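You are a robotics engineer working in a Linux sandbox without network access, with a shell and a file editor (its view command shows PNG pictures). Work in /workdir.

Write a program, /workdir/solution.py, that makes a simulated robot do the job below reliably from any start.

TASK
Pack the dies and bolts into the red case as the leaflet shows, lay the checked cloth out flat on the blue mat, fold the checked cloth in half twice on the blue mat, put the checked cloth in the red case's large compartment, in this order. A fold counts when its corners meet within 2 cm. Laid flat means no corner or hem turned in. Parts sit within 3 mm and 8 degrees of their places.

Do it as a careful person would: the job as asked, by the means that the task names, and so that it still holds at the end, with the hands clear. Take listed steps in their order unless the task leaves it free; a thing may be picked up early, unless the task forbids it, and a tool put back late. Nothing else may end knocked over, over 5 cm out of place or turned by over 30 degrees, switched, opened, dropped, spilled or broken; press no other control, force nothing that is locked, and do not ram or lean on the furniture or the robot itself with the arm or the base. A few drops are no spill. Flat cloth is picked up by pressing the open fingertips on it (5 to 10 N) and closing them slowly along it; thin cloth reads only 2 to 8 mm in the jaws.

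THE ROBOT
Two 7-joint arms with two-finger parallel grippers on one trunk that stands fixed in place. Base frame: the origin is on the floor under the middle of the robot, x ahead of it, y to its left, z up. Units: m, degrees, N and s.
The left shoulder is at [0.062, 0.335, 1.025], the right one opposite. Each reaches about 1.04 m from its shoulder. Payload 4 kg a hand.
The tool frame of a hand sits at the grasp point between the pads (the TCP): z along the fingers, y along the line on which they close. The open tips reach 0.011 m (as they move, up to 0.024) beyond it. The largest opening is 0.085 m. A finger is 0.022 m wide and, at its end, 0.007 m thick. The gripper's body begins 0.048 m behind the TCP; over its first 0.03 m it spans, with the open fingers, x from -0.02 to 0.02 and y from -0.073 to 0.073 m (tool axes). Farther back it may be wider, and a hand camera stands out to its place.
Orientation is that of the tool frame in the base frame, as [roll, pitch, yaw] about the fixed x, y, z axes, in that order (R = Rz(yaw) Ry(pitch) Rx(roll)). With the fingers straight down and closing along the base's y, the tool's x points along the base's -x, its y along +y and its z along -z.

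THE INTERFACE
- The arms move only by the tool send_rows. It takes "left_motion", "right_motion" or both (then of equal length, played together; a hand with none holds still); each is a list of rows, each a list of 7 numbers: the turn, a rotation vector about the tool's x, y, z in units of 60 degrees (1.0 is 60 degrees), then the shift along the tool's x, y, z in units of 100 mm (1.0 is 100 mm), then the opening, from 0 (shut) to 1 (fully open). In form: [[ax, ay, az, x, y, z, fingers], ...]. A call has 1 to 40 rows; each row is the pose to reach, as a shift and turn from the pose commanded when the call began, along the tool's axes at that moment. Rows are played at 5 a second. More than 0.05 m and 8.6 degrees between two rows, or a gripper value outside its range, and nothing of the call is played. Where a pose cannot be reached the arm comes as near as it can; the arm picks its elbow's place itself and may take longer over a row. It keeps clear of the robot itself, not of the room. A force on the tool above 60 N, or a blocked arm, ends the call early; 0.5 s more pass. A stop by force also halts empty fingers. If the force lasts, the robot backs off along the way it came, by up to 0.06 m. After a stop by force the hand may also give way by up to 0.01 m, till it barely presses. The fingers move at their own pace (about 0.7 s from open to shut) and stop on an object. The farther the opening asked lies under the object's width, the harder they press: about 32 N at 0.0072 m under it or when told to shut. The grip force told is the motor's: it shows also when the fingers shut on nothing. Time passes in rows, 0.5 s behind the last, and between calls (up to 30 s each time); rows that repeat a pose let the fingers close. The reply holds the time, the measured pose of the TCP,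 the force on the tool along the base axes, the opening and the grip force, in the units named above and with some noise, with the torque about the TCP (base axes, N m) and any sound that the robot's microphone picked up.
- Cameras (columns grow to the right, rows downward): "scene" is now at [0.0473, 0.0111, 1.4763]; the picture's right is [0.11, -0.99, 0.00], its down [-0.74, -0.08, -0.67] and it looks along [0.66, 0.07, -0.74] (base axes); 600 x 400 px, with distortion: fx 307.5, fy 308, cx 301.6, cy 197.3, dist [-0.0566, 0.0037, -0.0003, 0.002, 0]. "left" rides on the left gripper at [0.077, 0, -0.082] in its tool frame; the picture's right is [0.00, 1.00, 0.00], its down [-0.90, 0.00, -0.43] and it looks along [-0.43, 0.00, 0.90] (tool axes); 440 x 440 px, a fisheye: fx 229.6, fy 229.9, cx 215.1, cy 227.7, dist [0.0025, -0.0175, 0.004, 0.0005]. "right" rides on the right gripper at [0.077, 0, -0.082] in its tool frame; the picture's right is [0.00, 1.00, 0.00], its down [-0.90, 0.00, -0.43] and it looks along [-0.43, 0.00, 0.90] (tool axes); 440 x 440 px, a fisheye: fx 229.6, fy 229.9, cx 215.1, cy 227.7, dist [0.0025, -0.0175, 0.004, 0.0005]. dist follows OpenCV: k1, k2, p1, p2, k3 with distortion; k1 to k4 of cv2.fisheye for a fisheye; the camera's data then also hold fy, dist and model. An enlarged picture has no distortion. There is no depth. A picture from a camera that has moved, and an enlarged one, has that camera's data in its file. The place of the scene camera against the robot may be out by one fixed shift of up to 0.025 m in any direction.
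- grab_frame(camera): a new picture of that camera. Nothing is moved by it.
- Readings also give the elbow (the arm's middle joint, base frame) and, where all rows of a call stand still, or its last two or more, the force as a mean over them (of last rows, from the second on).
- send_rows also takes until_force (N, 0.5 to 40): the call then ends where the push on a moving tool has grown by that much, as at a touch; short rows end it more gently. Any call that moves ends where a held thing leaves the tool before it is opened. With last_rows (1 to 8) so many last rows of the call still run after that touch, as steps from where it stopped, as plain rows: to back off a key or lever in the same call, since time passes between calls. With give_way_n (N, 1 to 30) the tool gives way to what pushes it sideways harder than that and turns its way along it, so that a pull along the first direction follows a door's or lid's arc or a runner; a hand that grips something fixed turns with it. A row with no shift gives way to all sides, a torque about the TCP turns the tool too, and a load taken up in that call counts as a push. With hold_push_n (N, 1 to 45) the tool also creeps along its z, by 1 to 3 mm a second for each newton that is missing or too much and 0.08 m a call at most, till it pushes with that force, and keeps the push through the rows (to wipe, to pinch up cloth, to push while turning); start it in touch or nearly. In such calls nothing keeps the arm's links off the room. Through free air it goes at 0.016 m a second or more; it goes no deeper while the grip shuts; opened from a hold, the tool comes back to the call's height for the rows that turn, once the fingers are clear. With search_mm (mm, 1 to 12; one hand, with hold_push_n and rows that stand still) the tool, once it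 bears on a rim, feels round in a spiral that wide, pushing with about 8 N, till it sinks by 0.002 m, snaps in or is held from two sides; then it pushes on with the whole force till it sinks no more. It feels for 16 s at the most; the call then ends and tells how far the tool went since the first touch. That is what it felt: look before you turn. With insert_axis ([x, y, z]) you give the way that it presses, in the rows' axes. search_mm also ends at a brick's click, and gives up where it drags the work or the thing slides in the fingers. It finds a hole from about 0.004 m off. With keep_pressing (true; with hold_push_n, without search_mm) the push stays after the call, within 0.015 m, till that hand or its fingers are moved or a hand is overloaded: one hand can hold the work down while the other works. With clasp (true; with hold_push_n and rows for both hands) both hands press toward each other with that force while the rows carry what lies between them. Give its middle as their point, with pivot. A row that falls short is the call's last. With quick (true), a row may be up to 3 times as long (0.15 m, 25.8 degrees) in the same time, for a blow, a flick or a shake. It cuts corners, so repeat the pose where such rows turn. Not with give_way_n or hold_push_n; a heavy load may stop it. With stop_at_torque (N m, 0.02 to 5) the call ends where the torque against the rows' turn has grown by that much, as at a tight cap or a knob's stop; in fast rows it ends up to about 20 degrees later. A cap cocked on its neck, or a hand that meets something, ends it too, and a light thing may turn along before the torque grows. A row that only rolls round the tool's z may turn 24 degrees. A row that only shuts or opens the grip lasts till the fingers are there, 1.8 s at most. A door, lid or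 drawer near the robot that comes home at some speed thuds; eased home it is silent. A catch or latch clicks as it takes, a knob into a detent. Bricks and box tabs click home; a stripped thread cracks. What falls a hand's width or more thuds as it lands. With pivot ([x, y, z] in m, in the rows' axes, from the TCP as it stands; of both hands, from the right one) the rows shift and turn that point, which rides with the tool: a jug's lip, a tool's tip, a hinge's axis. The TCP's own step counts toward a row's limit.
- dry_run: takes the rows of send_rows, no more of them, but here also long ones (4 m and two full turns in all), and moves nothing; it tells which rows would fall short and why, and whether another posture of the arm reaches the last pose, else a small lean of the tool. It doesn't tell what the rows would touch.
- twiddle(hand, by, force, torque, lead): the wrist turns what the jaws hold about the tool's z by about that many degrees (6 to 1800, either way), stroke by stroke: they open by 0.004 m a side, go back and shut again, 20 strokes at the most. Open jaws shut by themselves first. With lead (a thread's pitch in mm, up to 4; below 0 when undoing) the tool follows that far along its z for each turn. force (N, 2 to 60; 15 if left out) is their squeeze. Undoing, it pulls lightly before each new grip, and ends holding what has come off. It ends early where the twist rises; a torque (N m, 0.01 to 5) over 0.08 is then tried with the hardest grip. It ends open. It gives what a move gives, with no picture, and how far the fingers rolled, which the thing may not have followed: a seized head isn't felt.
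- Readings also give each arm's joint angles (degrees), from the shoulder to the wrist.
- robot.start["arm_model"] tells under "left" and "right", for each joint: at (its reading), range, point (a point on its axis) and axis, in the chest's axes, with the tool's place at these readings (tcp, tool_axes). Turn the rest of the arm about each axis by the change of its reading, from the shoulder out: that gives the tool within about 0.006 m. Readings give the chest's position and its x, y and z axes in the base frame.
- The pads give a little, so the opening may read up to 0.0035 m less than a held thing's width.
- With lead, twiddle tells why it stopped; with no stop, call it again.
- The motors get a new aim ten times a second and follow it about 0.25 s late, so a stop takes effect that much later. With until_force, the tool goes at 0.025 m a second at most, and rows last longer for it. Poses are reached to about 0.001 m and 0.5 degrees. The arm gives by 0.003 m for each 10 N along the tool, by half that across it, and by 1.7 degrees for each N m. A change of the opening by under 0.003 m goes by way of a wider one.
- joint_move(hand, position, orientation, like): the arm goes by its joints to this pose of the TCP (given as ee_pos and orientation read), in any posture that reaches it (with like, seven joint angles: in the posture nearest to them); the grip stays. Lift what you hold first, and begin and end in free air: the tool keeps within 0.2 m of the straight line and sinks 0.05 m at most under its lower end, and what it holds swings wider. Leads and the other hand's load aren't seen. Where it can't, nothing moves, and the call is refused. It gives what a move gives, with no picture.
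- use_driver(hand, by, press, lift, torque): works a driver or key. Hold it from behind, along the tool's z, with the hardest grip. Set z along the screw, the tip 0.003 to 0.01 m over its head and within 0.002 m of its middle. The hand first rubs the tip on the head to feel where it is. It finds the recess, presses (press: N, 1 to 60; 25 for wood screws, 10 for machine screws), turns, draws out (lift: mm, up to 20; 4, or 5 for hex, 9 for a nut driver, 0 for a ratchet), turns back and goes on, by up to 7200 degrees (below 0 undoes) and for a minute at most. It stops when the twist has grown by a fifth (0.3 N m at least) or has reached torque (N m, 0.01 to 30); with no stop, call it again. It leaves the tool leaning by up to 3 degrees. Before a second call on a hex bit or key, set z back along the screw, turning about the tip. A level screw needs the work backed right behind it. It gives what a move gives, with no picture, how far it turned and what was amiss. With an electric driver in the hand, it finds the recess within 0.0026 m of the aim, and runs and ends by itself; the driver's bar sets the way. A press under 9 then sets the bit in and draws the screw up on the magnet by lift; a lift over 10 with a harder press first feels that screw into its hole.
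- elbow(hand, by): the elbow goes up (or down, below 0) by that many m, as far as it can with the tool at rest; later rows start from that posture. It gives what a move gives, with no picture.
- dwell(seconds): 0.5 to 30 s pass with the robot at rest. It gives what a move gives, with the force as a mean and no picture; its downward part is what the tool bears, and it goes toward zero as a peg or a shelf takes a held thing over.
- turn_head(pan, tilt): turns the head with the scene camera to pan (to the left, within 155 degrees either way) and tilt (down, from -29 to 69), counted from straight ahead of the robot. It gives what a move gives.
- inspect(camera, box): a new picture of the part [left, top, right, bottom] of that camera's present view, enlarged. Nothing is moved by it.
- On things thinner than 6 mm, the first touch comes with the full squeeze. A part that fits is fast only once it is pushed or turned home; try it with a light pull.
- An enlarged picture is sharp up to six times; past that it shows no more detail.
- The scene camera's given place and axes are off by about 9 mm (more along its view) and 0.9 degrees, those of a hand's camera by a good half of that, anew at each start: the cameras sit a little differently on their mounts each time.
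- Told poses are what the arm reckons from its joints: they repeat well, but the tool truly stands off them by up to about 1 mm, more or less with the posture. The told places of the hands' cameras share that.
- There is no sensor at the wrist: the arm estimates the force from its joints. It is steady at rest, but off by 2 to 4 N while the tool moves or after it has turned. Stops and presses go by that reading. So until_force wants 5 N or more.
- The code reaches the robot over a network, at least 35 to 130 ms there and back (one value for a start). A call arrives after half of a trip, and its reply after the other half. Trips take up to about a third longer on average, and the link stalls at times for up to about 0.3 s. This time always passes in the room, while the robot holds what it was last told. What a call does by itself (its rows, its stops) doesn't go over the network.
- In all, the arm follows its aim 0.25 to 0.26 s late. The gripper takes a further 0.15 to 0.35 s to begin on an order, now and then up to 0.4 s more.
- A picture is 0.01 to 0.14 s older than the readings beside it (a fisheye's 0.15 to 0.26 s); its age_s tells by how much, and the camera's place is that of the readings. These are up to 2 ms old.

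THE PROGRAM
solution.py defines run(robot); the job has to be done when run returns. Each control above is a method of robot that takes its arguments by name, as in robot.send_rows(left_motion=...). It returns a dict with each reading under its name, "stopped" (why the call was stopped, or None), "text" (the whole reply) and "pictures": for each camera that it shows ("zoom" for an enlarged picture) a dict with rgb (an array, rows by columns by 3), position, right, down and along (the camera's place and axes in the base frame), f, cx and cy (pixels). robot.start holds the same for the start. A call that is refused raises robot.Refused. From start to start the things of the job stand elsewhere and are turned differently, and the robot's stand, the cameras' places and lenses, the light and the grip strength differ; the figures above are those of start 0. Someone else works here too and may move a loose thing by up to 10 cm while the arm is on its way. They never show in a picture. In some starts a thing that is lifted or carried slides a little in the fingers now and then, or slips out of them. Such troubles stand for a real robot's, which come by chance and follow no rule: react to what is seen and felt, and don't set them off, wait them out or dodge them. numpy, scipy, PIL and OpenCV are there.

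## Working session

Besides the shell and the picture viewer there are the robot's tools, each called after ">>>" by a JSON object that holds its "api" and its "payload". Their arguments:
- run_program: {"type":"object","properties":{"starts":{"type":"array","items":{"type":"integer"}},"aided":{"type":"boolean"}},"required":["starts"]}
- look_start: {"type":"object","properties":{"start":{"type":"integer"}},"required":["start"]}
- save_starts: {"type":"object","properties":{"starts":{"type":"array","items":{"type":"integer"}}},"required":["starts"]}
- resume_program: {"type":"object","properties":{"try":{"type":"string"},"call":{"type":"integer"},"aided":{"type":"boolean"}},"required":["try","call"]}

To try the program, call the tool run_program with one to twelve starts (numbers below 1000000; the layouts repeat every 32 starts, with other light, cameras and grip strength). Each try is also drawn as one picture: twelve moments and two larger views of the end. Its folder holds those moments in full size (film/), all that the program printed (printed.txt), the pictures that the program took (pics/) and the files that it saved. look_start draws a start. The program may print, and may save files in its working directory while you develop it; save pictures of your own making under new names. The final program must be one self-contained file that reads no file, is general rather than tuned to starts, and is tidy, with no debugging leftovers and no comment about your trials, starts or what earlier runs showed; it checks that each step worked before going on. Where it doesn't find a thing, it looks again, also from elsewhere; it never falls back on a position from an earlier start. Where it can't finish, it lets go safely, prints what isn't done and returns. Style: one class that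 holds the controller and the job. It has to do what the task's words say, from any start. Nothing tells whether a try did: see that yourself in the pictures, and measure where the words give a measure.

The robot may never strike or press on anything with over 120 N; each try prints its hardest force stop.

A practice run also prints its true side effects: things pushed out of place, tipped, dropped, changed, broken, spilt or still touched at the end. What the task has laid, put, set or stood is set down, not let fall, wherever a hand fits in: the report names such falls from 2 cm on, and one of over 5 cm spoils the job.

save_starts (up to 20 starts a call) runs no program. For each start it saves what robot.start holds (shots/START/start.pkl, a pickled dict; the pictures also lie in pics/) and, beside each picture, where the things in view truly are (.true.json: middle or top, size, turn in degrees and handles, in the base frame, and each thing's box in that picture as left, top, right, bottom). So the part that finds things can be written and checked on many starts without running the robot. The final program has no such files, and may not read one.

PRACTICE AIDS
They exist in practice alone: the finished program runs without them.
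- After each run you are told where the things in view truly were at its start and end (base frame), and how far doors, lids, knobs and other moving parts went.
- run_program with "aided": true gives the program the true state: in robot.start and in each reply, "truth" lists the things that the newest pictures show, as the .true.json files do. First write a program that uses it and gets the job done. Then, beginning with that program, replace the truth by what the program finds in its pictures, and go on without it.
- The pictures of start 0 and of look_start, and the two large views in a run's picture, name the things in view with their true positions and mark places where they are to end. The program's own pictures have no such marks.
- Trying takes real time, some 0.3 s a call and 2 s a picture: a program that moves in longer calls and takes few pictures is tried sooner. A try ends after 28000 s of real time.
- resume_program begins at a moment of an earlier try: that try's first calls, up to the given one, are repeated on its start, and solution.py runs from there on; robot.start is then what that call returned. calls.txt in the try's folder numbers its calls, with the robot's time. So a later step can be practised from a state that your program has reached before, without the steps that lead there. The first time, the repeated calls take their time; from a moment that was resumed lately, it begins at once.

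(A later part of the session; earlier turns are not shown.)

```bash
cd /workdir && cat src/20_vision.py src/30_see.py
```

```text
    # ------------------------------------------------------------------ cameras

    def prepare(self, picture, camera):
        """A picture just taken, ready for use.  A hand's camera is placed by the hand's own pose."""
        axes = np.column_stack([picture["right"], picture["down"], picture["along"]])
        place = picture["position"]
        if camera in HANDS:
            tcp = np.array(self.readings[camera + "_ee_pos"])
            tool = Rotation.from_euler("xyz", self.readings[camera + "_orientation"], True).as_matrix()
            place = tcp + tool @ self.lens.setdefault(camera, ((place - tcp) @ tool, tool.T @ axes))[0]
        return dict(picture, camera=camera, position=place, axes=axes, edges={},
                    rgb=np.asarray(picture["rgb"], np.float32))

    def camera_pose(self, picture):
        """Where the camera of a picture truly stood, and its axes (right, down, along)."""
        place, axes = self.to_table(picture["camera"], picture["position"], picture["axes"])
        return self.remount(picture["camera"], place, axes)

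    def remount(self, camera, place, axes):
        mount = self.mount[camera]
        return place + axes @ mount[:3], axes @ Rotation.from_rotvec(mount[3:]).as_matrix()

    def project(self, picture, points, camera_pose=None):
        """The pixels (column, row) at which points show in a picture."""
        place, axes = camera_pose or self.camera_pose(picture)
        seen = (points - place) @ axes
        if picture.get("model") == "fisheye":
            off_axis = np.maximum(length(seen[..., :2]), 1e-9)
            angle = np.minimum(np.arctan2(off_axis, seen[..., 2]), 1.5)
            bent = angle * np.polyval([*picture["dist"][::-1], 1], angle ** 2)
            flat = seen[..., :2] * (bent / off_axis)[..., None]
        else:
            flat = seen[..., :2] / np.maximum(seen[..., 2:], 1e-3)
            if "dist" in picture:
                k1, k2, _, _, k3 = picture["dist"]
                flat = flat * np.polyval([k3, k2, k1, 1], np.minimum(length(flat), 1.6) ** 2)[..., None]
        focus = (picture["f"], picture.get("fy", picture["f"]))
        return flat * focus + (picture["cx"], picture["cy"])

    def colours(self, picture, points):
        return sample(picture["rgb"], self.project(picture, points)) * self.white_balance[picture["camera"]]

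    def in_sight(self, picture, points):
        """Which points show in a hand's picture, clear of the fingers."""
        place, axes = self.camera_pose(picture)
        _, down, along = np.moveaxis((points - place) @ axes, -1, 0)
        return np.isfinite(self.colours(picture, points)[..., 0]) & (down < 0.21 * along)

    def photograph(self, camera):
        return self.prepare(self.call("grab_frame", camera=camera)["pictures"][camera], camera)

    def enlarge(self, hand, points):
        """An enlarged picture, from a hand's camera, of the space around the given points."""
        pose, (place, axes) = self.pose(hand), self.lens[hand]
        camera = self.remount(hand, pose[:3] + tool_axes(pose) @ place, tool_axes(pose) @ axes)
        whole = self.first_pictures[hand]
        pixels = self.project(whole, points.reshape(-1, 3), camera)
        size = np.array(whole["rgb"].shape[1::-1])
        low = np.clip(pixels.min(0), 0, size - 40)
        box = np.concatenate([low, np.clip(pixels.max(0), low + 40, size)]).round().astype(int)
        reply = self.call("inspect", camera=hand, box=box.tolist())
        return self.prepare(reply["pictures"]["zoom"], hand)

    def viewpoint(self, hand, target, radius, distance, turn=0.0, slant=0.0):
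        """A pose from which the camera sees a disc on the table past the open fingers.

        It comes as near as the arm allows to the wished turn of the hand from the arm's
        direction, and to the wished slant of the line of sight from the vertical."""
        turns, slants = combinations(np.arange(-120, 121, 15), np.arange(-15, 61, 5)).T
        lens_tilt = np.degrees(np.arcsin(-self.lens[hand][1][0, 2]))
        tilt = lens_tilt + min(11 - np.degrees(np.arctan2(radius, distance)), 0)
        sight = (Rotation.from_euler("z", self.outward(hand, target), degrees=True)
                 * Rotation.from_euler("y", -slants[:, None], degrees=True))
        tool = (sight * Rotation.from_euler("z", turns[:, None], degrees=True)
                * Rotation.from_euler("xy", (180, -tilt), degrees=True))
        places = at_height(target, 0) + sight.apply(UP) * distance - tool.apply(self.lens[hand][0])
        poses = poses_from(places, tool, OPEN)
        cost = 0.3 * np.abs(turns - turn) + np.abs(slants - slant)
        good = self.usable(hand, poses, 0.03) & (poses[:, Z] > 0.09) & (poses[:, PITCH] < 70)
        if not good.any():
            raise RuntimeError(f"the {hand} hand finds no place to look from")
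        return poses[good][np.argmin(cost[good])]

    def support(self, picture, points, tangents, blur):
        """How well the picture's edges bear out a contour, or each of a stack of contours."""
        if blur not in picture["edges"]:
            picture["edges"][blur] = edge_map(picture["rgb"] * self.white_balance[picture["camera"]], blur)
        pixels = self.project(picture, points)
        along = self.project(picture, points + 0.1 * tangents) - pixels
        edges = np.nan_to_num(sample(picture["edges"][blur], pixels))
        fits = (edges * direction(2 * bearing(along))).sum(-1)
        return (fits * length(along)).sum(-1) / length(along).sum(-1)

    def match(self, pictures, contours, pivot, freedoms, blur=1.2, stiffness=0.0):
        """The shift, and the turn about a pivot, that lay contours best on their pictures' edges.

        Each freedom is a twist that may be taken up to once either way.  Also returns the support."""
        best, spread = np.zeros(len(freedoms)), np.eye(len(freedoms)) * 0.35
        for count in (200 * len(freedoms), *[40 * len(freedoms)] * (2 + len(freedoms))):
            tries = np.vstack([best, self.chance.multivariate_normal(best, spread, count)]).clip(-1, 1)
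            shifts, turns = np.split(tries @ freedoms, 2, axis=1)
            turning = Rotation.from_rotvec(-turns).as_matrix()
            scores = np.mean([
                self.support(picture, (points - pivot) @ turning + pivot + shifts[:, None],
                             tangents @ turning, blur)
                for picture, (points, tangents) in zip(pictures, contours)], axis=0)
            order = np.argsort(stiffness * length(tries) - scores)[:len(tries) // 12]
            best = tries[order[0]]
            spread = (tries[order] - best).T @ (tries[order] - best) / len(order) / 2
        return shifts[order[0]], Rotation.from_rotvec(turns[order[0]]), scores[order[0]]

    # ------------------------------------------------------------------ the workplace

    def find_mat(self, pictures):
        """Sets the table frame roughly from the blue patch in the pictures, if it is there."""
        step = 0.005
        ground = level_grid((0.5, 0), (0.7, 1.0), step)
        for frame in self.frame.values():
            frame[:] = 0, 0, USUAL_TABLE_HEIGHT, 0
        blue = np.any([is_mat(self.colours(p, at_height(ground, 0))) for p in pictures], axis=0)
        patch = largest_patch(cv2.morphologyEx(blue.astype(np.uint8), cv2.MORPH_OPEN, disc(2)))
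        if patch.sum() * step ** 2 < 2.4 * MAT_HALF.prod():
            return False
        centre, sides, angle = cv2.minAreaRect(ground[patch].astype(np.float32))
        heading = bearing(centre) + wrap(angle - bearing(centre), 90)
        for frame in self.frame.values():
            frame[:] = *centre, USUAL_TABLE_HEIGHT, heading
        return bool(np.abs(np.array(sides) - MAT_HALF.sum()).max() < 0.07)

    def find_table_ends(self, pictures):
        """Finds where the table top's colour ends to either side: a wall may stand there."""
        step = 0.004
        for index, side in enumerate((-1, 1)):
            strip = level_grid((-0.03, MAT_HALF[1] + 0.33), (0.15, 0.32), step) * (1, side)
            ends = []
            for picture in pictures:
                rgb = self.colours(picture, at_height(strip, 0))
                tint = np.where(rgb.max(-1) > 50, redness(rgb), np.nan)
                drop = np.nan_to_num(tint[:, :-6] - tint[:, 6:])
                share = ((drop > 0.04) & (tint[:, :-6] < 0.12) & (tint[:, 6:] < -0.01)).mean(0)
                wide = np.flatnonzero(share > 0.6)
                if len(wide):
                    ends.append(abs(strip[0, int(wide[wide < wide[0] + 8].mean()) + 3, 1]))
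            if ends:
                self.table_ends[index] = side * np.median(ends)

    def mat_edges(self, picture, reach):
        """Points on the mat's edges, the edges' directions, and the pixels where they show."""
        outward = np.repeat(direction(np.arange(4) * 90.0), 40, axis=0)
        along = turned(outward, 90)
        points = (outward + along * np.tile(np.linspace(-0.93, 0.93, 40), 4)[:, None]) * MAT_HALF
        offsets = np.linspace(-reach, reach, 61)
        lines = at_height(points[:, None] + outward[:, None] * offsets[:, None], MAT_TOP)
        rgb = self.colours(picture, lines)
        blue = np.nan_to_num(rgb[..., 2] - rgb[..., 0])
        inner, outer = np.median(blue[:, :12], axis=1), np.median(blue[:, -12:], axis=1)
        share = (blue - outer[:, None]) / np.maximum(inner - outer, 1)[:, None]
        edge = (np.clip(2 * share - 0.5, 0, 1).sum(1) - 30.5) * (offsets[1] - offsets[0])
        good = (is_mat(rgb[:, :12]).all(1) & ~is_mat(rgb[:, -12:]).any(1)
                & (rgb[:, -12:].min((1, 2)) > 0.7 * rgb[:, 0, 1]))
        pixels = self.project(picture, at_height(points + outward * edge[:, None], MAT_TOP))
        return points[good], along[good], pixels[good]

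    def finger_column(self, hand, picture):
        """The column at which the fingertips' middle shows in a picture just taken."""
        axes, tips, half = tool_axes(self.pose(hand)), tips_middle(self.pose(hand)), FINGER_WIDTH / 2
        thick, long = PAD
        pad = np.array([(half, 0, 0), (half, 0, -long), (half, thick, -long), (half, thick, 0),
                        (half, 0, 0), (-half, 0, 0), (-half, 0, -long)]) + (0, OPEN / 2, 0)
        for reach, blur in ((0.009, 2.5), (0.002, 1.2)):
            contour = along_lines(*(tips + pad * (1, side, 1) @ axes.T for side in (-1, 1)))
            tips = tips + self.match([picture], [contour], tips, twists(np.eye(3) * reach), blur)[0]
        return self.project(picture, tips)[0]

    def calibrate(self, hand, pictures):
        """Fits the table frame and the camera's seat to the mat's edges in the pictures, and to
        the open fingers in the last of them."""
        def misfit(values):
            self.frame[hand], self.mount[hand] = values[:4], values[4:10]
            errors = [values[4:7] / 0.02, values[7:10] / 0.03, values[10:] / 0.5,
                      [(values[Z] - USUAL_TABLE_HEIGHT) / 0.002] * 30]
            if column:
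                errors.append([self.project(pictures[-1], tips_middle(self.pose(hand)))[0] - column] * 60)
            for picture, (points, along, pixels) in zip(pictures, edges):
                here = self.project(picture, at_height(points, MAT_TOP))
                ahead = self.project(picture, at_height(points + 0.002 * along, MAT_TOP))
                errors.append(((pixels - here) * turned(unit(ahead - here), 90)).sum(1) + values[10])
            return np.concatenate(errors)

        mat = self.colours(pictures[-1], at_height(level_grid((0, 0), 0.12, 0.005), 0))
        self.white_balance[hand] = MAT_COLOUR / np.median(mat[is_mat(mat)], axis=0)
        values = np.concatenate([self.frame[hand], self.mount[hand], [0]])
        for reach in (0.04, 0.02, 0.01, 0.008):
            edges = [self.mat_edges(picture, reach) for picture in pictures]
            column = reach < 0.02 and self.finger_column(hand, pictures[-1])
            values = least_squares(misfit, values, loss="soft_l1", f_scale=0.3, x_scale="jac").x
            errors = misfit(values)
        if len(errors) < 150 or np.median(np.abs(errors)) > 0.6:
            raise RuntimeError(f"the {hand} camera's pictures of the mat do not agree")
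        return errors

    def off_walls(self, pose):
        """The pose moved so far from the walls that the hand can turn right round."""
        pose = np.array(pose, float)
        pose[Y] = np.clip(pose[Y], self.table_ends[0] + 0.15, self.table_ends[1] - 0.15)
        return pose

    def resting_pose(self, hand):
        """A pose on the hand's own side in which the arm is out of the other one's way."""
        shoulder = self.shoulder(hand)
        aside = 0.12 * np.sign(shoulder[Y] - self.shoulder(self.other(hand))[Y])
        return self.off_walls([shoulder[X] + 0.32, shoulder[Y] + aside, 0.2, 0, 0, 0, OPEN])

    def find_workplace(self):
        """Finds the mat and the walls, brings the arms into working posture, and calibrates."""
        pictures = list(self.first_pictures.values())
        pan, tilt = self.readings["head pan, tilt"]
        for turn in (25, -25, 60, -60, None):
            if self.find_mat(pictures):
                break
            if turn is None:
                raise RuntimeError("the blue mat is not to be seen")
            self.call("turn_head", pan=pan + turn, tilt=tilt)
            pictures.append(self.photograph("scene"))
        self.find_table_ends(pictures)
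        self.near_hand, self.far_hand = sorted(HANDS, key=lambda h: length(self.shoulder(h)[:2]))
        for hand in (self.far_hand, self.near_hand):
            pose = self.pose(hand)
            if self.off_walls(pose)[Y] != pose[Y]:
                self.move({hand: [self.off_walls(pose)]})
            self.rest[hand] = self.resting_pose(hand)
            joints = self.postures(hand, self.rest[hand][None])[0]
            self.resting_arm[hand] = self.arm_balls(hand, joints, self.rest[hand][None])
            self.swing_to(hand, self.rest[hand], joints[0])
        for hand in (self.far_hand, self.near_hand):
            views = [self.first_pictures[hand]]
            for distance, turn, slant in ((0.27, -75, 0), (0.33, 0, 40), (0.27, 75, 0)):
                self.take_turn(hand, self.viewpoint(hand, np.zeros(2), 0.15, distance, turn, slant))
                views.append(self.photograph(hand))
            self.calibrate(hand, views)
        self.find_table_ends(views)

    def take_turn(self, hand, goal, height=0.11):
        """Takes one hand to a pose, while the other one makes room."""
        self.travel({**self.rest, hand: goal}, height)

    # ------------------------------------------------------------------ seeing the case and the parts

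    def look_twice(self, spot, half, turn=0):
        """Two pictures of a stretch of the table, from above and at a slant, by the nearer hand."""
        hand, pictures = self.nearest_hand(spot), []
        area = at_height(level_grid(spot, half, 0.01), 0.02)
        for slant in (5, 35):
            self.take_turn(hand, self.viewpoint(hand, spot, 0.17, 0.32, turn, slant))
            pictures.append(self.enlarge(hand, area))
        return pictures

    def in_case(self, points, z=0.0):
        """Level points of the case, at a height over its underside, in the table frame."""
        return at_height(turned(points, self.case[3]), z) + self.case[:3]

    def case_walls(self):
        """Points along the upper edges of the case's walls, and the walls' directions."""
        corners = CASE_HALF * [(1, 1), (1, -1), (-1, -1), (-1, 1), (1, 1)]
        divider = [(DIVIDER, side * CASE_HALF[1]) for side in (-1, 1)]
        return along_lines(self.in_case(corners, CASE_HEIGHT), self.in_case(divider, CASE_HEIGHT))

    def mouths(self, seats):
        """Points round the mouths of some of the case's holes, and the rims' directions."""
        rims = [(seat, direction(np.arange(0, 360, 7.5)) * radius) for seat in seats
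                for radius in (seat.radius, BUSH_RADIUS)[:1 + (seat.shape == BOLT)]]
        return (np.vstack([self.in_case(seat.place + rim, seat.height) for seat, rim in rims]),
                np.vstack([at_height(turned(unit(rim), self.case[3] + 90) * 0.002, 0) for _, rim in rims]))

    def fit_case(self, pictures, seats, freedoms, blur):
        """Shifts the case's known place till the mouths of some holes fit; returns their support."""
        pivot = self.in_case(np.mean([seat.place for seat in seats], axis=0))
        shift, turn, support = self.match(pictures, [self.mouths(seats)] * len(pictures), pivot, freedoms, blur)
        self.case = np.append(pivot + shift + turn.apply(self.case[:3] - pivot),
                              self.case[3] + turn.as_rotvec(degrees=True)[2])
        return support

    def red_patch(self, pictures):
        """The rough place and heading of the case, from the red in some pictures; None if unseen."""
        step = 0.003
        ground = level_grid((0, 0), (MAT_HALF[0] + 0.08, 0.7), step)
        red = np.any([redness(self.colours(p, at_height(ground, 0.015))) > 0.15 for p in pictures], axis=0)
        patch = largest_patch(cv2.morphologyEx(red.astype(np.uint8), cv2.MORPH_CLOSE, disc(2)))
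        if patch.sum() * step ** 2 < 0.008:
            return None
        centre, sides, angle = cv2.minAreaRect(ground[patch].astype(np.float32))
        to_pockets = bearing(centre - ground[patch].mean(0))
        return np.array([*centre, 0, to_pockets + wrap(angle + 90 * np.argmax(sides) - to_pockets, 180)])

    def find_case(self):
        """Finds the case in the head's view, then exactly with a hand's camera."""
        guess = self.red_patch([self.photograph("scene")]) if self.case is None else self.case
        for spot in [guess] * (guess is not None) + [np.array([0, y]) for y in (-0.35, 0, -0.2, 0.25)]:
            hand = self.nearest_hand(spot)
            self.take_turn(hand, self.viewpoint(hand, spot[:2], 0.22, 0.36))
            self.case = self.red_patch([self.photograph(hand)])
            if self.case is None:
                continue
            pockets = self.in_case(np.mean([seat.place for seat in SEATS], axis=0))[:2]
            pictures = self.look_twice(pockets, 0.11)
            for reach, blur in ((0.016, 4), (0.005, 2), (0.002, 1.2)):
                freedoms = twists(np.diag([reach, reach, 0.002]), [UP * reach * 400])
                support = self.fit_case(pictures, SEATS, freedoms, blur)
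            self.note("CASE", self.case, support)
            if support > 0.3:
                self.packer = self.nearest_hand(pockets)
                return pictures
        raise RuntimeError("the red case is not to be seen")

    def floor_at(self, points):
        """The height of what a part would rest on at level points."""
        inside = turned(points - self.case[:2], -self.case[3])
        floor = np.where(inside[..., X] > DIVIDER, SEATS[0].height, CASE_FLOOR)
        return self.case[Z] + np.where((np.abs(inside) < CASE_HALF).all(-1), floor,
                                       MAT_TOP * (np.abs(points) < MAT_HALF).all(-1))

    def steel_at(self, pictures, points):
        """Which points look like steel in every picture that shows them, and in two at the least."""
        shown = np.array([self.in_sight(picture, points) for picture in pictures])
        steel = np.array([is_steel(self.colours(picture, points)) for picture in pictures])
        inside = np.abs(points[..., Y] - np.clip(points[..., Y], *np.add(self.table_ends, (0.01, -0.01))))
        return (steel | ~shown).all(0) & (shown.sum(0) >= 2) & (inside == 0)

    def refine(self, pictures, seen, freedoms, blur=1.2, stiffness=0.0):
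        """A sighting moved, within some freedoms, to where it fits the pictures best."""
        shape, base, axis, _ = seen
        contours = [contour_of(shape, base, axis, self.camera_pose(picture)[0]) for picture in pictures]
        pivot = base + axis * (shape.height - 0.005)
        shift, turn, support = self.match(pictures, contours, pivot, freedoms, blur, stiffness)
        return Sighting(shape, pivot + shift + turn.apply(base - pivot), turn.apply(axis), support)

    def sightings_of(self, pictures, ground, shape, axis):
        """The likeliest places, among level points, for a part that rests with its axis so."""
        lift = shape.drums[0][0] * length(axis[:2]) + shape.height * (axis[Z] < -0.5)
        bases = at_height(ground, self.floor_at(ground) + lift)
        bases = bases[self.steel_at(pictures, bases + axis * (shape.height - 0.003))]
        tiles = np.floor(bases[:, :2] / 0.04) @ (1, 100)
        found = []
        for tile in np.unique(tiles):
            near = bases[tiles == tile]
            base = near[len(near) // 2]
            views = [p for p in pictures if self.in_sight(p, base + axis * (shape.height - 0.003))]
            contours = [contour_of(shape, base, axis, self.camera_pose(p)[0]) for p in views]
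            support = np.mean([self.support(p, points[::2] + near[:, None] - base, tangents[::2], 1.3)
                               for p, (points, tangents) in zip(views, contours)], axis=0)
            found.append((views, Sighting(shape, near[support.argmax()], axis, support.max())))
        found.sort(key=lambda entry: -entry[1].support)
        return [self.refine(views, seen, twists(np.eye(3) * 0.003), 0.9) for views, seen in found[:5]]

    def resting_axes(self, shape):
        """The directions that a part's axis can have once it has toppled."""
        rise = (shape.drums[-1][0] - shape.drums[0][0]) / (0.6 * shape.height)
        return [-UP, *unit(at_height(direction(np.arange(0, 360, 15.0)), rise))]

    def is_genuine(self, pictures, seen):
        """Tells a standing spigot die from a bush, by the light spot in its middle."""
        if "spigot" not in seen.shape.name or seen.axis[Z] < 0.9:
            return True
        top = seen.base + seen.axis * seen.shape.height
        rings = top + np.multiply.outer((0.002, 0.006), at_height(direction(np.arange(0, 360, 30)), 0))
        middle, around = np.mean([self.colours(picture, rings).mean((1, 2)) for picture in pictures
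                                  if self.in_sight(picture, top)] or [(0, 0)], axis=0)
        return middle > around

    def waiting_seats(self, shape=None):
        return [seat for seat in SEATS if seat not in self.packed and shape in (None, seat.shape)]

    def is_seated(self, seat, pictures):
        """Whether the pictures show a part right down in its place.  An empty pocket shows red."""
        mouth = self.in_case(level_grid(seat.place, 0.6 * seat.radius, 0.001), seat.height)
        if np.mean([redness(self.colours(picture, mouth)) > 0.15 for picture in pictures]) > 0.4:
            return False
        seen = Sighting(seat.shape, self.in_case(seat.place, CASE_FLOOR), UP, 0)
        freedoms = twists(np.diag([0.0012, 0.0012, 0.002]))
        support = min(self.refine([picture], seen, freedoms).support for picture in pictures)
        self.note("SEATED", seat.shape.name, np.zeros(3), round(support, 2))
        return support > 0.3

    def check_case(self):
        """Finds the case anew, and which parts sit in it."""
        pictures = self.find_case()
        self.packed = [seat for seat in SEATS if self.is_seated(seat, pictures)]
        self.case[Z] = 0

    def merit(self, seen):
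        """How far a sighting is to be trusted.  A small shape fits by chance more easily."""
        let_down = sum(other.shape == seen.shape and length(other.base - seen.base) < 0.015
                       for other in self.mirages)
        return seen.support + 12 * (seen.shape.radius - BOLT.radius) - 0.1 * (let_down + (seen.axis[Z] < 0.9))

    def add_parts(self, pictures, ground, kinds):
        """Adds missing parts of some kinds (shape, axis), as seen on a stretch of ground, to the
        loose ones: the best sightings that do not rule each other out."""
        def middle(seen):
            return (seen.base + seen.axis * seen.shape.height / 2)[:2]

        def missing(shape):
            return sum(seen.shape == shape for seen in self.loose) < len(self.waiting_seats(shape))

        found = [seen for shape, axis in kinds if missing(shape)
                 for seen in self.sightings_of(pictures, ground, shape, axis)]
        for seen in sorted(found, key=self.merit, reverse=True):
            free = all(length(middle(seen) - middle(other)) > 0.9 * (seen.shape.radius + other.shape.radius)
                       for other in self.loose + self.packed_parts())
            likely = min(seen.support, self.merit(seen)) > 0.33 and self.is_genuine(pictures, seen)
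            if likely and free and missing(seen.shape):
                self.loose.append(seen)

    def packed_parts(self):
        return [Sighting(seat.shape, self.in_case(seat.place, CASE_FLOOR), UP, 1) for seat in self.packed]

    def survey(self, spots, wanted=None):
        """Looks over the table round some spots for the parts, and for what else lies in the way.

        A wanted shape that is not seen standing is also looked for toppled."""
        half = np.array([0.17, 0.15])
        turn = self.chance.uniform(-40, 40) if self.setbacks else 0
        pictures = [picture for spot in spots for picture in self.look_twice(spot, half, turn)]
        ground = np.vstack([level_grid(np.round(spot, 2), half, 0.002).reshape(-1, 2) for spot in spots])
        ground = np.unique(ground.round(3), axis=0)
        self.add_parts(pictures, ground, [(shape, UP) for shape in SHAPES])
        if wanted and all(seen.shape != wanted for seen in self.loose):
            self.add_parts(pictures, ground, [(wanted, axis) for axis in self.resting_axes(wanted)])
        self.note("SURVEY", *[f"{s.shape.name} {s.base.round(3)} {s.axis.round(1) if s.axis[Z] < .9 else ''} {s.support:.2f};" for s in self.loose])
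        return pictures, ground

    def map_table(self):
        """Finds the parts, the heap of cloth, and whatever else of steel stands among them."""
        pictures, ground = self.survey(SEARCH_SPOTS[:2])
        steel = ground[self.steel_at(pictures, at_height(ground, 0.018))][::3]
        for seen in self.loose:
            steel = steel[length(steel - seen.base[:2]) > seen.shape.radius + 0.012]
        self.fixtures = steel
        self.heap = np.vstack([self.heap_in(picture) for picture in pictures[::2]])

    def find_part(self, shape):
        """A loose part of this shape, the nearest to the case; looked for where it is not known."""
        for spot in [self.lost_at, *SEARCH_SPOTS, *self.in_case([(0.05, 0), (-0.07, -0.1)])[:, :2], None]:
            known = [seen for seen in self.loose if seen.shape == shape]
            if known:
                return min(known, key=lambda seen: length(seen.base[:2] - self.case[:2]))
            if spot is not None:
                self.survey([spot], shape)
        raise RuntimeError(f"the {shape.name} is not to be found")
```

```bash
cd /workdir && cat src/35_pack.py src/90_run.py exp/dev.py exp/w1.py
```

```text
    # ------------------------------------------------------------------ packing the parts

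    def obstacles(self):
        """What stands on the table, as rows (x, y, radius, height) of upright cylinders."""
        rows = [(*point[:2], shape.radius, point[Z] + shape.radius * length(axis[:2]))
                for shape, base, axis, _ in self.loose + self.packed_parts()
                for point in np.linspace(base, base + axis * shape.height, 3)]
        rows += [(*point[:2], 0.002, point[Z]) for point in self.case_walls()[0][::3]]
        rows += [(*self.in_case(seat.place)[:2], BUSH_RADIUS, self.case[Z] + seat.height)
                 for seat in self.waiting_seats(BOLT)]
        rows += [(*point, 0.002, 0.025) for point in self.fixtures]
        rows += [(*point, 0.012, 0.012) for point in self.heap]
        return np.array(rows)

    def clearance(self, balls, radii):
        """The room that each of some sets of balls leaves to the things on the table, up to 5 cm."""
        things, level = self.obstacles(), balls[..., :2].reshape(-1, 2)
        things = things[length(things[:, :2] - things[:, :2].clip(level.min(0), level.max(0))) < 0.07]
        aside = np.maximum(length(balls[..., None, :2] - things[:, :2]) - things[:, 2], 0)
        above = np.maximum(balls[..., None, Z] - things[:, 3], 0)
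        return (np.hypot(aside, above) - np.asarray(radii)[:, None]).min((-1, -2), initial=0.05)

    def gripping(self, seen, headings, pitches):
        """Rows of poses with the open fingers round a part, clear of the end that goes into the case."""
        shape, base, axis, _ = seen
        ahead = direction(headings) * 0.0075 * np.clip(np.divide(pitches, 20), -1, 1)[..., None]
        ahead = ahead * np.cos(np.radians(pitches))[..., None]
        if axis[Z] > 0.7:
            point = base + axis * (0.031 if shape == BOLT else 0.010)
        else:
            point = base + axis * (0.039 if shape == BOLT else shape.height * 0.6)
            point[Z] = max(point[Z] - 0.009, self.floor_at(point[:2]) + 0.001)
        return touching(point + at_height(ahead, 0), headings, pitches, 0, 2 * shape.radius + 0.016)

    def placing(self, hold, points, headings, pitches, gap=0.0):
        """Rows of poses that bring a held part's lower end to points."""
        poses = np.column_stack(np.broadcast_arrays(0, 0, 0, headings, pitches, 0, gap)).astype(float)
        poses[:, :3] = points - (tool_axes(poses) @ hold[..., None])[..., 0]
        return poses

    def awkwardness(self, hand, poses, room):
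        """A cost for rows of poses at a part; infinite where the arm cannot take them.

        After setbacks chance has a say, so that the same try is not made over and over."""
        cramped = np.maximum(1 - self.clearance(self.hand_balls(poses), HAND_BALLS[:, -1]) / room, 0)
        wound = np.abs(wrap(poses[:, HEADING] - self.outward(hand, poses)))
        costs = 0.5 * np.abs(poses[:, PITCH] - 24) + 0.1 * wound + 80 * cramped ** 2
        costs += self.chance.uniform(0, min(10 * self.setbacks, 40), len(poses))
        usable = self.usable(hand, poses, 0.008) & self.usable(hand, changed(poses, UP * 0.06), 0.008)
        return np.where(usable, costs, np.inf)

    def plan_move(self, hand, seen, base, axis):
        """The cost of taking a part to a place, the grip for it, and the hand's heading and pitch there.

        A part is stood up or laid down by changing the hand's pitch on the way."""
        options = [(np.inf, None, None)]
        pitches, around = np.arange(-42, 66, 6.0), np.arange(-150, 151, 15.0)
        for first, last in itertools.product(*({1, -1} if abs(a[Z]) < 0.95 else {0} for a in (seen.axis, axis))):
            tables, tilts = [], []
            for side, (point, along) in zip((first, last), (seen[1:3], (base, axis))):
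                headings = [bearing(side * along)] if side else self.outward(hand, point) + around
                tables.append(combinations(headings, pitches).T)
                tilts.append(side * np.degrees(np.arccos(along[Z])) if side else 180 * (along[Z] < 0))
            tilting = wrap(tilts[0] - tilts[1])
            if abs(tilting) > 110:
                continue
            grips = self.gripping(seen, *tables[0])
            holds = ((seen.base - grips[:, :3])[:, None] @ tool_axes(grips))[:len(pitches), 0]
            holds = np.tile(holds, (tables[1].shape[1] // len(pitches), 1))
            ends = self.placing(holds, base, tables[1][0], tables[1][1] + tilting, 2 * seen.shape.radius + 0.005)
            costs = [np.where(np.abs(poses[:, PITCH] - 12) < 55, self.awkwardness(hand, poses, room), np.inf)
                     .reshape(-1, len(pitches)) for poses, room in ((grips, 0.012), (ends, 0.005))]
            pitch = np.argmin(costs[0].min(0) + costs[1].min(0))
            grip, end = (cost[:, pitch].argmin() * len(pitches) + pitch for cost in costs)
            options.append((costs[0].flat[grip] + costs[1].flat[end], grips[grip], ends[end]))
        return min(options, key=lambda option: option[0])

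    def free_spot(self):
        """A clear spot on the mat, near the robot, where a part can change hands."""
        wished = 0.09 * unit(sum(self.shoulder(hand)[:2] * length(self.shoulder(hand)) ** 4 for hand in HANDS))
        spots = at_height(level_grid((0, 0), MAT_HALF - 0.05, 0.01).reshape(-1, 2), 0)
        room = self.clearance(spots[:, None], [0.015])
        return spots[np.argmax(room - 0.1 * length(spots[:, :2] - wished + (0, 0.03)))] + UP * MAT_TOP

    def choose_move(self, seen, seat):
        """The hand, its grip, its last pose and the place for a part's next move toward its seat.

        Where the packing hand cannot take it straight there, it is first stood or laid on the mat."""
        spot = self.free_spot()
        hands = sorted(HANDS, key=lambda hand: hand != self.nearest_hand(seen.base))
        options = [(0, self.packer, self.in_case(seat.place, CASE_FLOOR), UP)] if seen.axis[Z] > 0.7 else []
        options += [(50, hand, spot, UP) for hand in hands]
        if seen.axis[Z] < 0.7:
            lying = unit(at_height(direction(self.outward(self.near_hand, spot)), self.resting_axes(seen.shape)[1][Z]))
            options += [(200, hand, spot + UP * seen.shape.drums[0][0], lying) for hand in hands]
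        best = (np.inf,)
        for extra, hand, base, axis in options:
            if extra < best[0]:
                cost, grip, end = self.plan_move(hand, seen, base, axis)
                best = min(best, (cost + extra, hand, grip, end, base, extra == 0), key=lambda plan: plan[0])
        if np.isinf(best[0]):
            raise RuntimeError(f"the {seen.shape.name} is out of reach")
        self.note("MOVE", seen.shape.name, round(best[0]), *best[1:])
        return best[1:]

    def close_up(self, hand, *points):
        return self.enlarge(hand, np.array(points)[:, None] + 0.035 * combinations((-1, 1), (-1, 1), (0, 1)))

    def holds(self, hand, shape):
        return any(abs(self.width(hand) - 2 * radius + 0.0007) < 0.0022 for radius, _, _ in shape.drums)

    def identify(self, picture, seen):
        """What a close picture shows near an earlier sighting: that part, another one, or None."""
        def refined(guess):
            turns = [UP * 15] if abs(guess.axis[Z]) < 0.95 else []
            guess = self.refine([picture], guess, twists(np.eye(3)[:2] * 0.012, turns), 3)
            return self.refine([picture], guess, twists(np.eye(3)[:2] * 0.003, turns))

        found = [refined(seen)]
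        if found[0].support < 0.48 or seen.axis[Z] < -0.9:
            base = at_height(seen.base, self.floor_at(seen.base[:2]))
            found += [refined(Sighting(shape, base, UP, 0)) for shape in SHAPES if self.waiting_seats(shape)]
        best = max(found, key=lambda guess: guess.support)
        self.note("CLOSE", best.shape.name, best.base, best.axis, [round(float(f.support), 2) for f in found])
        return best if best.support > 0.38 else None

    def pick_up(self, hand, seen, grip):
        """Looks closely at a part and takes it; returns it as held (in the tool frame), or None."""
        self.take_turn(hand, changed(grip, UP * (0.03 if seen.shape == BOLT else 0.05), gap=0.06), 0.1)
        found = self.identify(self.close_up(hand, seen.base), seen)
        if found is None or found.shape != seen.shape or found.axis @ seen.axis < 0.7:
            self.mirages.append(seen)
            self.correct(seen, found)
            return None
        grip = self.gripping(found, *grip[HEADING:ROLL, None])[0]
        self.move({hand: [changed(grip, z=self.pose(hand)[Z])] * 2 + [changed(grip, UP * 0.022)]}, 0.02)
        if not self.move({hand: [grip]}, 0.005, until_force=12):
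            self.move({hand: [changed(grip, gap=gap) for gap in (2 * found.shape.radius, 0)]})
            if self.holds(hand, found.shape):
                pose = self.pose(hand)
                return found._replace(base=(found.base - pose[:3]) @ tool_axes(pose) * (1, 0, 1),
                                      axis=unit(found.axis @ tool_axes(pose) * (1, 0, 1)))
        self.release(hand)
        return None

    def correct(self, seen, found):
        """Notes what was found in a sighting's stead; two like parts will have been mixed up."""
        if found is not None:
            twins = [index for index, other in enumerate(self.loose) if other.shape == found.shape]
            if len(twins) >= len(self.waiting_seats(found.shape)):
                index = min(twins, key=lambda index: self.loose[index].support)
                self.loose[index] = self.loose[index]._replace(shape=seen.shape)
            self.loose.append(found._replace(support=1))

    def release(self, hand):
        """Opens the fingers a little and draws them straight up."""
        pose = changed(self.pose(hand), gap=min(self.width(hand) + 0.006, OPEN))
        self.move({hand: [pose] * 3 + [changed(pose, UP * 0.045)]}, 0.015)

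    def bring(self, hand, held, goal):
        """Carries a part to above a pose, only just over whatever lies between."""
        now = self.pose(hand)
        goal = self.unwound(hand, goal, now)
        way = np.linspace(now, goal, int(length(goal[:2] - now[:2]) / 0.03) + 3)
        ends = way[:, None, :3] + (tool_axes(way) @ np.transpose([held.base, held.base + held.axis * 0.02])).mT
        lifts = np.arange(0.034, 0.075, 0.004)[:, None] - ends[:, :, Z].min(1)
        radius = held.shape.radius + 0.012
        room = self.clearance(self.hand_balls(way) + UP * lifts[..., None, None], HAND_BALLS[:, -1])
        rim = ends[:, :1] + at_height(direction(np.arange(0, 360, 30)) * radius, 0)
        room = np.minimum(room - 0.004, self.clearance(np.concatenate([rim, ends], 1) + UP * lifts[..., None, None], [0]))
        clear = np.vstack([room[:-1] > 0.004, np.ones(len(way), bool)])
        way[:, Z] += lifts[ndimage.maximum_filter1d(clear.argmax(0), 3), np.arange(len(way))]
        self.move({hand: [way[0]]}, 0.015)
        self.go({hand: [*way[1:], way[-1]]}, step=0.035)

    def lower(self, hand, held, base, end, depth):
        """Lowers a held part the last bit to a place; returns the height at which the hand should end."""
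        over, down = (self.placing(held.base, base + UP * z, *end[HEADING:ROLL])[0] for z in (depth, -0.007))
        self.move({hand: [changed(over, z=max(over[Z], self.pose(hand)[Z])), over]}, 0.015)
        self.move({hand: [over, over, down]}, 0.0016, until_force=6)
        self.note("LOWER", (self.pose(hand) - changed(down, UP * 0.007))[:3].round(4))
        return down[Z] + 0.007

    def feel_in(self, hand):
        """Lets a part that bears on a hole's rim feel its way in."""
        pose = self.pose(hand)
        self.move({hand: [pose] * 2}, hold_push_n=6, search_mm=3, insert_axis=(-UP @ tool_axes(pose)).tolist())
        self.note("FELT", (self.pose(hand) - pose)[:3].round(4))

    def check_hold(self, hand, held):
        """How a part sits in the fingers by now."""
        pose = self.pose(hand)
        axes = tool_axes(pose)
        seen = held._replace(base=pose[:3] + axes @ held.base, axis=axes @ held.axis)
        picture = self.close_up(hand, seen.base - UP * 0.005, seen.base + UP * 0.01)
        for reach, turn, blur in ((0.008, 20, 3), (0.002, 5, 1.2)):
            freedoms = twists(axes.T * [[reach], [0.001], [reach]], [axes[:, 1] * turn])
            seen = self.refine([picture], seen, freedoms, blur, 0.04)
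        now = seen._replace(base=(seen.base - pose[:3]) @ axes, axis=seen.axis @ axes)
        self.note("HOLD", (now.base - held.base).round(4), np.degrees(np.cross(held.axis, now.axis)).round(1), round(now.support, 2))
        return now

    def insert(self, hand, held, seat, end):
        """Puts the held part into its seat, aiming by pictures of both; True once it is down.

        The part is looked at over the plain compartment, and the seat from close behind it."""
        depth = seat.height - CASE_FLOOR
        back = at_height(direction(end[HEADING]) * -(held.shape.radius + seat.radius + 0.016), 0)
        for _ in range(3):
            plain = self.in_case((DIVIDER - 0.03, seat.place[Y] / 2), 0.03)
            self.bring(hand, held, self.placing(held.base, plain, *end[HEADING:ROLL])[0])
            if not self.holds(hand, held.shape):
                break
            held = self.check_hold(hand, held)
            end[PITCH] = np.degrees(np.arctan2(held.axis[X], -held.axis[Z]))
            self.bring(hand, held, self.placing(held.base, self.in_case(seat.place, 0.03) + back, *end[HEADING:ROLL])[0])
            picture = self.close_up(hand, self.in_case(seat.place, 0.01))
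            for reach, blur in ((0.006, 2.5), (0.001, 1.2)):
                support = self.fit_case([picture], [seat], twists(np.eye(3)[:2] * reach), blur)
            self.note("SEAT", self.case, round(support, 2))
            if support < 0.3 or not self.holds(hand, held.shape):
                break
            home = self.lower(hand, held, self.in_case(seat.place, CASE_FLOOR), end, depth + 0.004)
            if 0.5 * depth < self.pose(hand)[Z] - home < depth + 0.004:
                self.feel_in(hand)
            if self.pose(hand)[Z] - home < 0.5 * depth:
                return True
        return False

    def set_down(self, hand, held, base, end):
        """Sets a held part down on the mat."""
        if self.holds(hand, held.shape):
            self.bring(hand, held, self.placing(held.base, base, *end[HEADING:ROLL])[0])
        if self.holds(hand, held.shape):
            self.lower(hand, held, base, end, 0.012)
            self.loose.append(held._replace(base=base, axis=tool_axes(end) @ held.axis))
        self.release(hand)

    def move_on(self, seen, seat):
        """Takes a part one move toward its seat."""
        self.loose = [other for other in self.loose if other is not seen]
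        if seen.axis[Z] > 0.7 and seen.base[Z] < self.floor_at(seen.base[:2]) + 0.003:
            seen = seen._replace(base=at_height(seen.base, self.floor_at(seen.base[:2])))
        self.lost_at = seen.base[:2]
        hand, grip, end, base, final = self.choose_move(seen, seat)
        held = self.pick_up(hand, seen, grip)
        if held is None:
            return
        self.lost_at = base[:2]
        if not final:
            self.set_down(hand, held, base, end)
            return
        if self.insert(hand, held, seat, end):
            self.release(hand)
            self.move({hand: [changed(self.pose(hand), gap=0.06)]})
            if self.is_seated(seat, [self.close_up(hand, self.in_case(seat.place))]):
                self.packed.append(seat)
                self.setbacks = -1
                return
        else:
            spot = self.free_spot()
            end[HEADING] = self.outward(hand, spot)
            self.set_down(hand, held, spot, end)
        self.check_case()

    def pack_parts(self):
        """Packs the parts in the leaflet's order."""
        self.setbacks, self.loose = min(self.setbacks, 1), []
        self.check_case()
        self.map_table()
        while self.waiting_seats():
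            seat = self.waiting_seats()[0]
            self.move_on(self.find_part(seat.shape), seat)
            self.setbacks += 1
            if self.setbacks > 8:
                raise RuntimeError(f"the {seat.shape.name} does not go into its place")

    # ------------------------------------------------------------------ the job

    def retreat(self):
        """Sets down whatever the hands hold, and takes them out of the way."""
        with contextlib.suppress(RuntimeError, self.robot.Refused):
            holding = {hand: self.pose(hand) for hand in HANDS if self.has_hold(hand)}
            if holding:
                self.move({hand: [changed(pose, UP * (0.008 - fingertips(pose)[Z]))]
                           for hand, pose in holding.items()}, until_force=8)
                self.let_go(holding, 0.012)
            for hand, pose in self.rest.items():
                self.travel({hand: pose})

    def attempt(self, step):
        """Does a step, starting over after troubles; returns the last one if it never gets through."""
        for _ in range(4):
            try:
                return step()
            except (RuntimeError, self.robot.Refused) as error:
                trouble = error
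                self.note("TROUBLE", error)
            self.retreat()
        return trouble

    def work(self):
        steps = {"finding the mat": self.find_workplace,
                 "packing the dies and bolts": self.pack_parts,
                 "spreading, folding and stowing the cloth": self.put_cloth_away}
        for index, step in enumerate(steps.values()):
            if trouble := self.attempt(step):
                print(f"Stopped because {trouble}.  Not done: {'; '.join(list(steps)[index:])}.")
                return
        self.retreat()
        print("The parts are packed, and the cloth lies folded in the case.")


def run(robot):
    DieSetJob(robot).work()
import os, time, json, pickle, traceback
np.set_printoptions(precision=4, suppress=True, linewidth=200)
class Dev(DieSetJob):
    CAP=1000; REAL=3000
    def __init__(self, robot):
        self.n=0; self.t0=time.time(); self.log=open('log.txt','w'); self.pics=0
        super().__init__(robot); pickle.dump(dict(robot.start),open('start.pkl','wb'))
    def note(self,*a):
        print(f"[{self.n} {self.readings['clock']:.0f}s {time.time()-self.t0:.0f}r]",*a,file=self.log,flush=True)
    def state(self):
        return {k:v for k,v in self.__dict__.items() if k not in('robot','log','readings','first_pictures','t0','pics','loose','packed')}|dict(mirages=[],loose_=[(x.shape.name,*x[1:]) for x in self.loose],packed_=[SEATS.index(x) for x in self.packed])
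    def call(self,control,**kw):
        self.n+=1
        if self.readings['clock']>self.CAP or time.time()-self.t0>self.REAL or os.path.exists('/workdir/STOP'): raise TimeoutError('cap')
        r=super().call(control,**kw)
        if control in('grab_frame','inspect'):
            p=dict(next(iter(r['pictures'].values())),camera=kw['camera'])
            pickle.dump(dict(pic=p,state=self.state(),readings={k:v for k,v in self.readings.items() if k!='pictures'}),open(f'p{self.n:03d}.pkl','wb'))
            self.note(' ',control,kw)
        else:
            hs=[h for h in HANDS if h+'_motion' in kw or kw.get('hand')==h]
            self.note(' ',control,{k:(len(v) if 'motion' in k else v) for k,v in kw.items() if k not in('position','orientation','like','hand')},*[f"{h[0]}{self.pose(h).round(4)} F{r[h+'_ft_force']} w{r[h+'_gripper_width']} g{r[h+'_grasp_force']} e{self.to_table(h,r[h+'_elbow'],np.eye(3))[0].round(2)} j{self.joints(h).round().astype(int).tolist()}" for h in hs],(r['stopped'] or '')[:150],{k:v for k,v in r.items() if not k.startswith(('left_','right_','chest','head')) and 'joints allow' not in k and k not in('stopped','text','clock','truth','pictures')} or '')
        return r
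    def true(self,name):
        return [t for t in self.readings.get('truth',[]) if name in t['name']]
    def tt(self,p): return self.to_table(self.near_hand,p,np.eye(3))[0]
    def own(self):
        c=self.true('checked cloth')
        return np.array([self.tt(p) for p in c[0]['own_corners']]) if c else np.full((4,3),9.)
    def peek(self,box=None):
        p=self.first_pictures['scene']
        px=self.project(p,np.array([[-.2,.25,0],[-.2,-.25,0],[.2,.25,.36],[.2,-.25,.36]]) if box is None else np.array(box))
        self.call('inspect',camera='scene',box=[int(v) for v in (*np.maximum(px.min(0),0),*np.minimum(px.max(0),(600,400)))])
    def look_at_cloth(self,*a,**k):
        c=super().look_at_cloth(*a,**k); t=self.true('checked cloth')
        self.note('CLOTH',c and round(c.area,4),self.own().round(3).tolist(),t and (t[0]['lies_open'],t[0]['top_z']))
        return c
    @classmethod
    def resume(cls,robot,run,upto=9999):
        import glob,re
        if '_' not in run:
            key=lambda d:abs(np.array(pickle.load(open(sorted(glob.glob(d+'/p*.pkl'))[-1],'rb'))['readings']['head pan, tilt'])-robot.start['head pan, tilt']).sum()
            run=min(glob.glob(f'/workdir/runs/{run}_*'),key=key).split('/')[-1]; print(run)
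        s=cls.__new__(cls); d=pickle.load(open([f for f in sorted(glob.glob(f'/workdir/runs/{run}/p*.pkl')) if int(f[-7:-4])<=upto][-1],'rb'))
        s.__dict__.update(d['state']); s.loose=[Sighting({q.shape.name:q.shape for q in SEATS}[x[0]],*x[1:]) for x in d['state'].get('loose_',[])]; s.packed=[SEATS[i] for i in d['state'].get('packed_',[])]; s.robot=robot; s.n=0; s.t0=time.time(); s.log=open('log.txt','w')
        s.readings={**d['readings'],**robot.start}
        st=pickle.load(open(glob.glob(f"/workdir/runs/*_start{run.split('start')[1]}/start.pkl")[0],'rb'))
        now=s.readings; s.readings=st; s.first_pictures={n:s.prepare(st['pictures'][n],n) for n in s.frame}; s.readings=now
        s.gap={h:(s.width(h) if s.readings[h+'_grasp_force']<3 else 0) for h in HANDS}
        return s
class E(Dev):
    def move_on(self,seen,seat):
        super().move_on(seen,seat)
        self.note('TRUE',[(self.tt(t['centre']).round(3).tolist(),t['tilt']) for t in self.true(seat.shape.name) if 'centre' in t])
    def pack_parts(self):
        self.CAP=560; super().pack_parts(); self.CAP=1100
    def flaw(self,c,size):
        f=super().flaw(c,size); self.note('flaw',round(f,4)); return f
    def is_stowed(self):
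        r=super().is_stowed(); self.note('CLOTH',0,self.own().round(3).tolist(),(0,)); return r
def run(robot):
    s=E(robot)
    try: s.work()
    except Exception: s.note(traceback.format_exc()); print('EXC')
```

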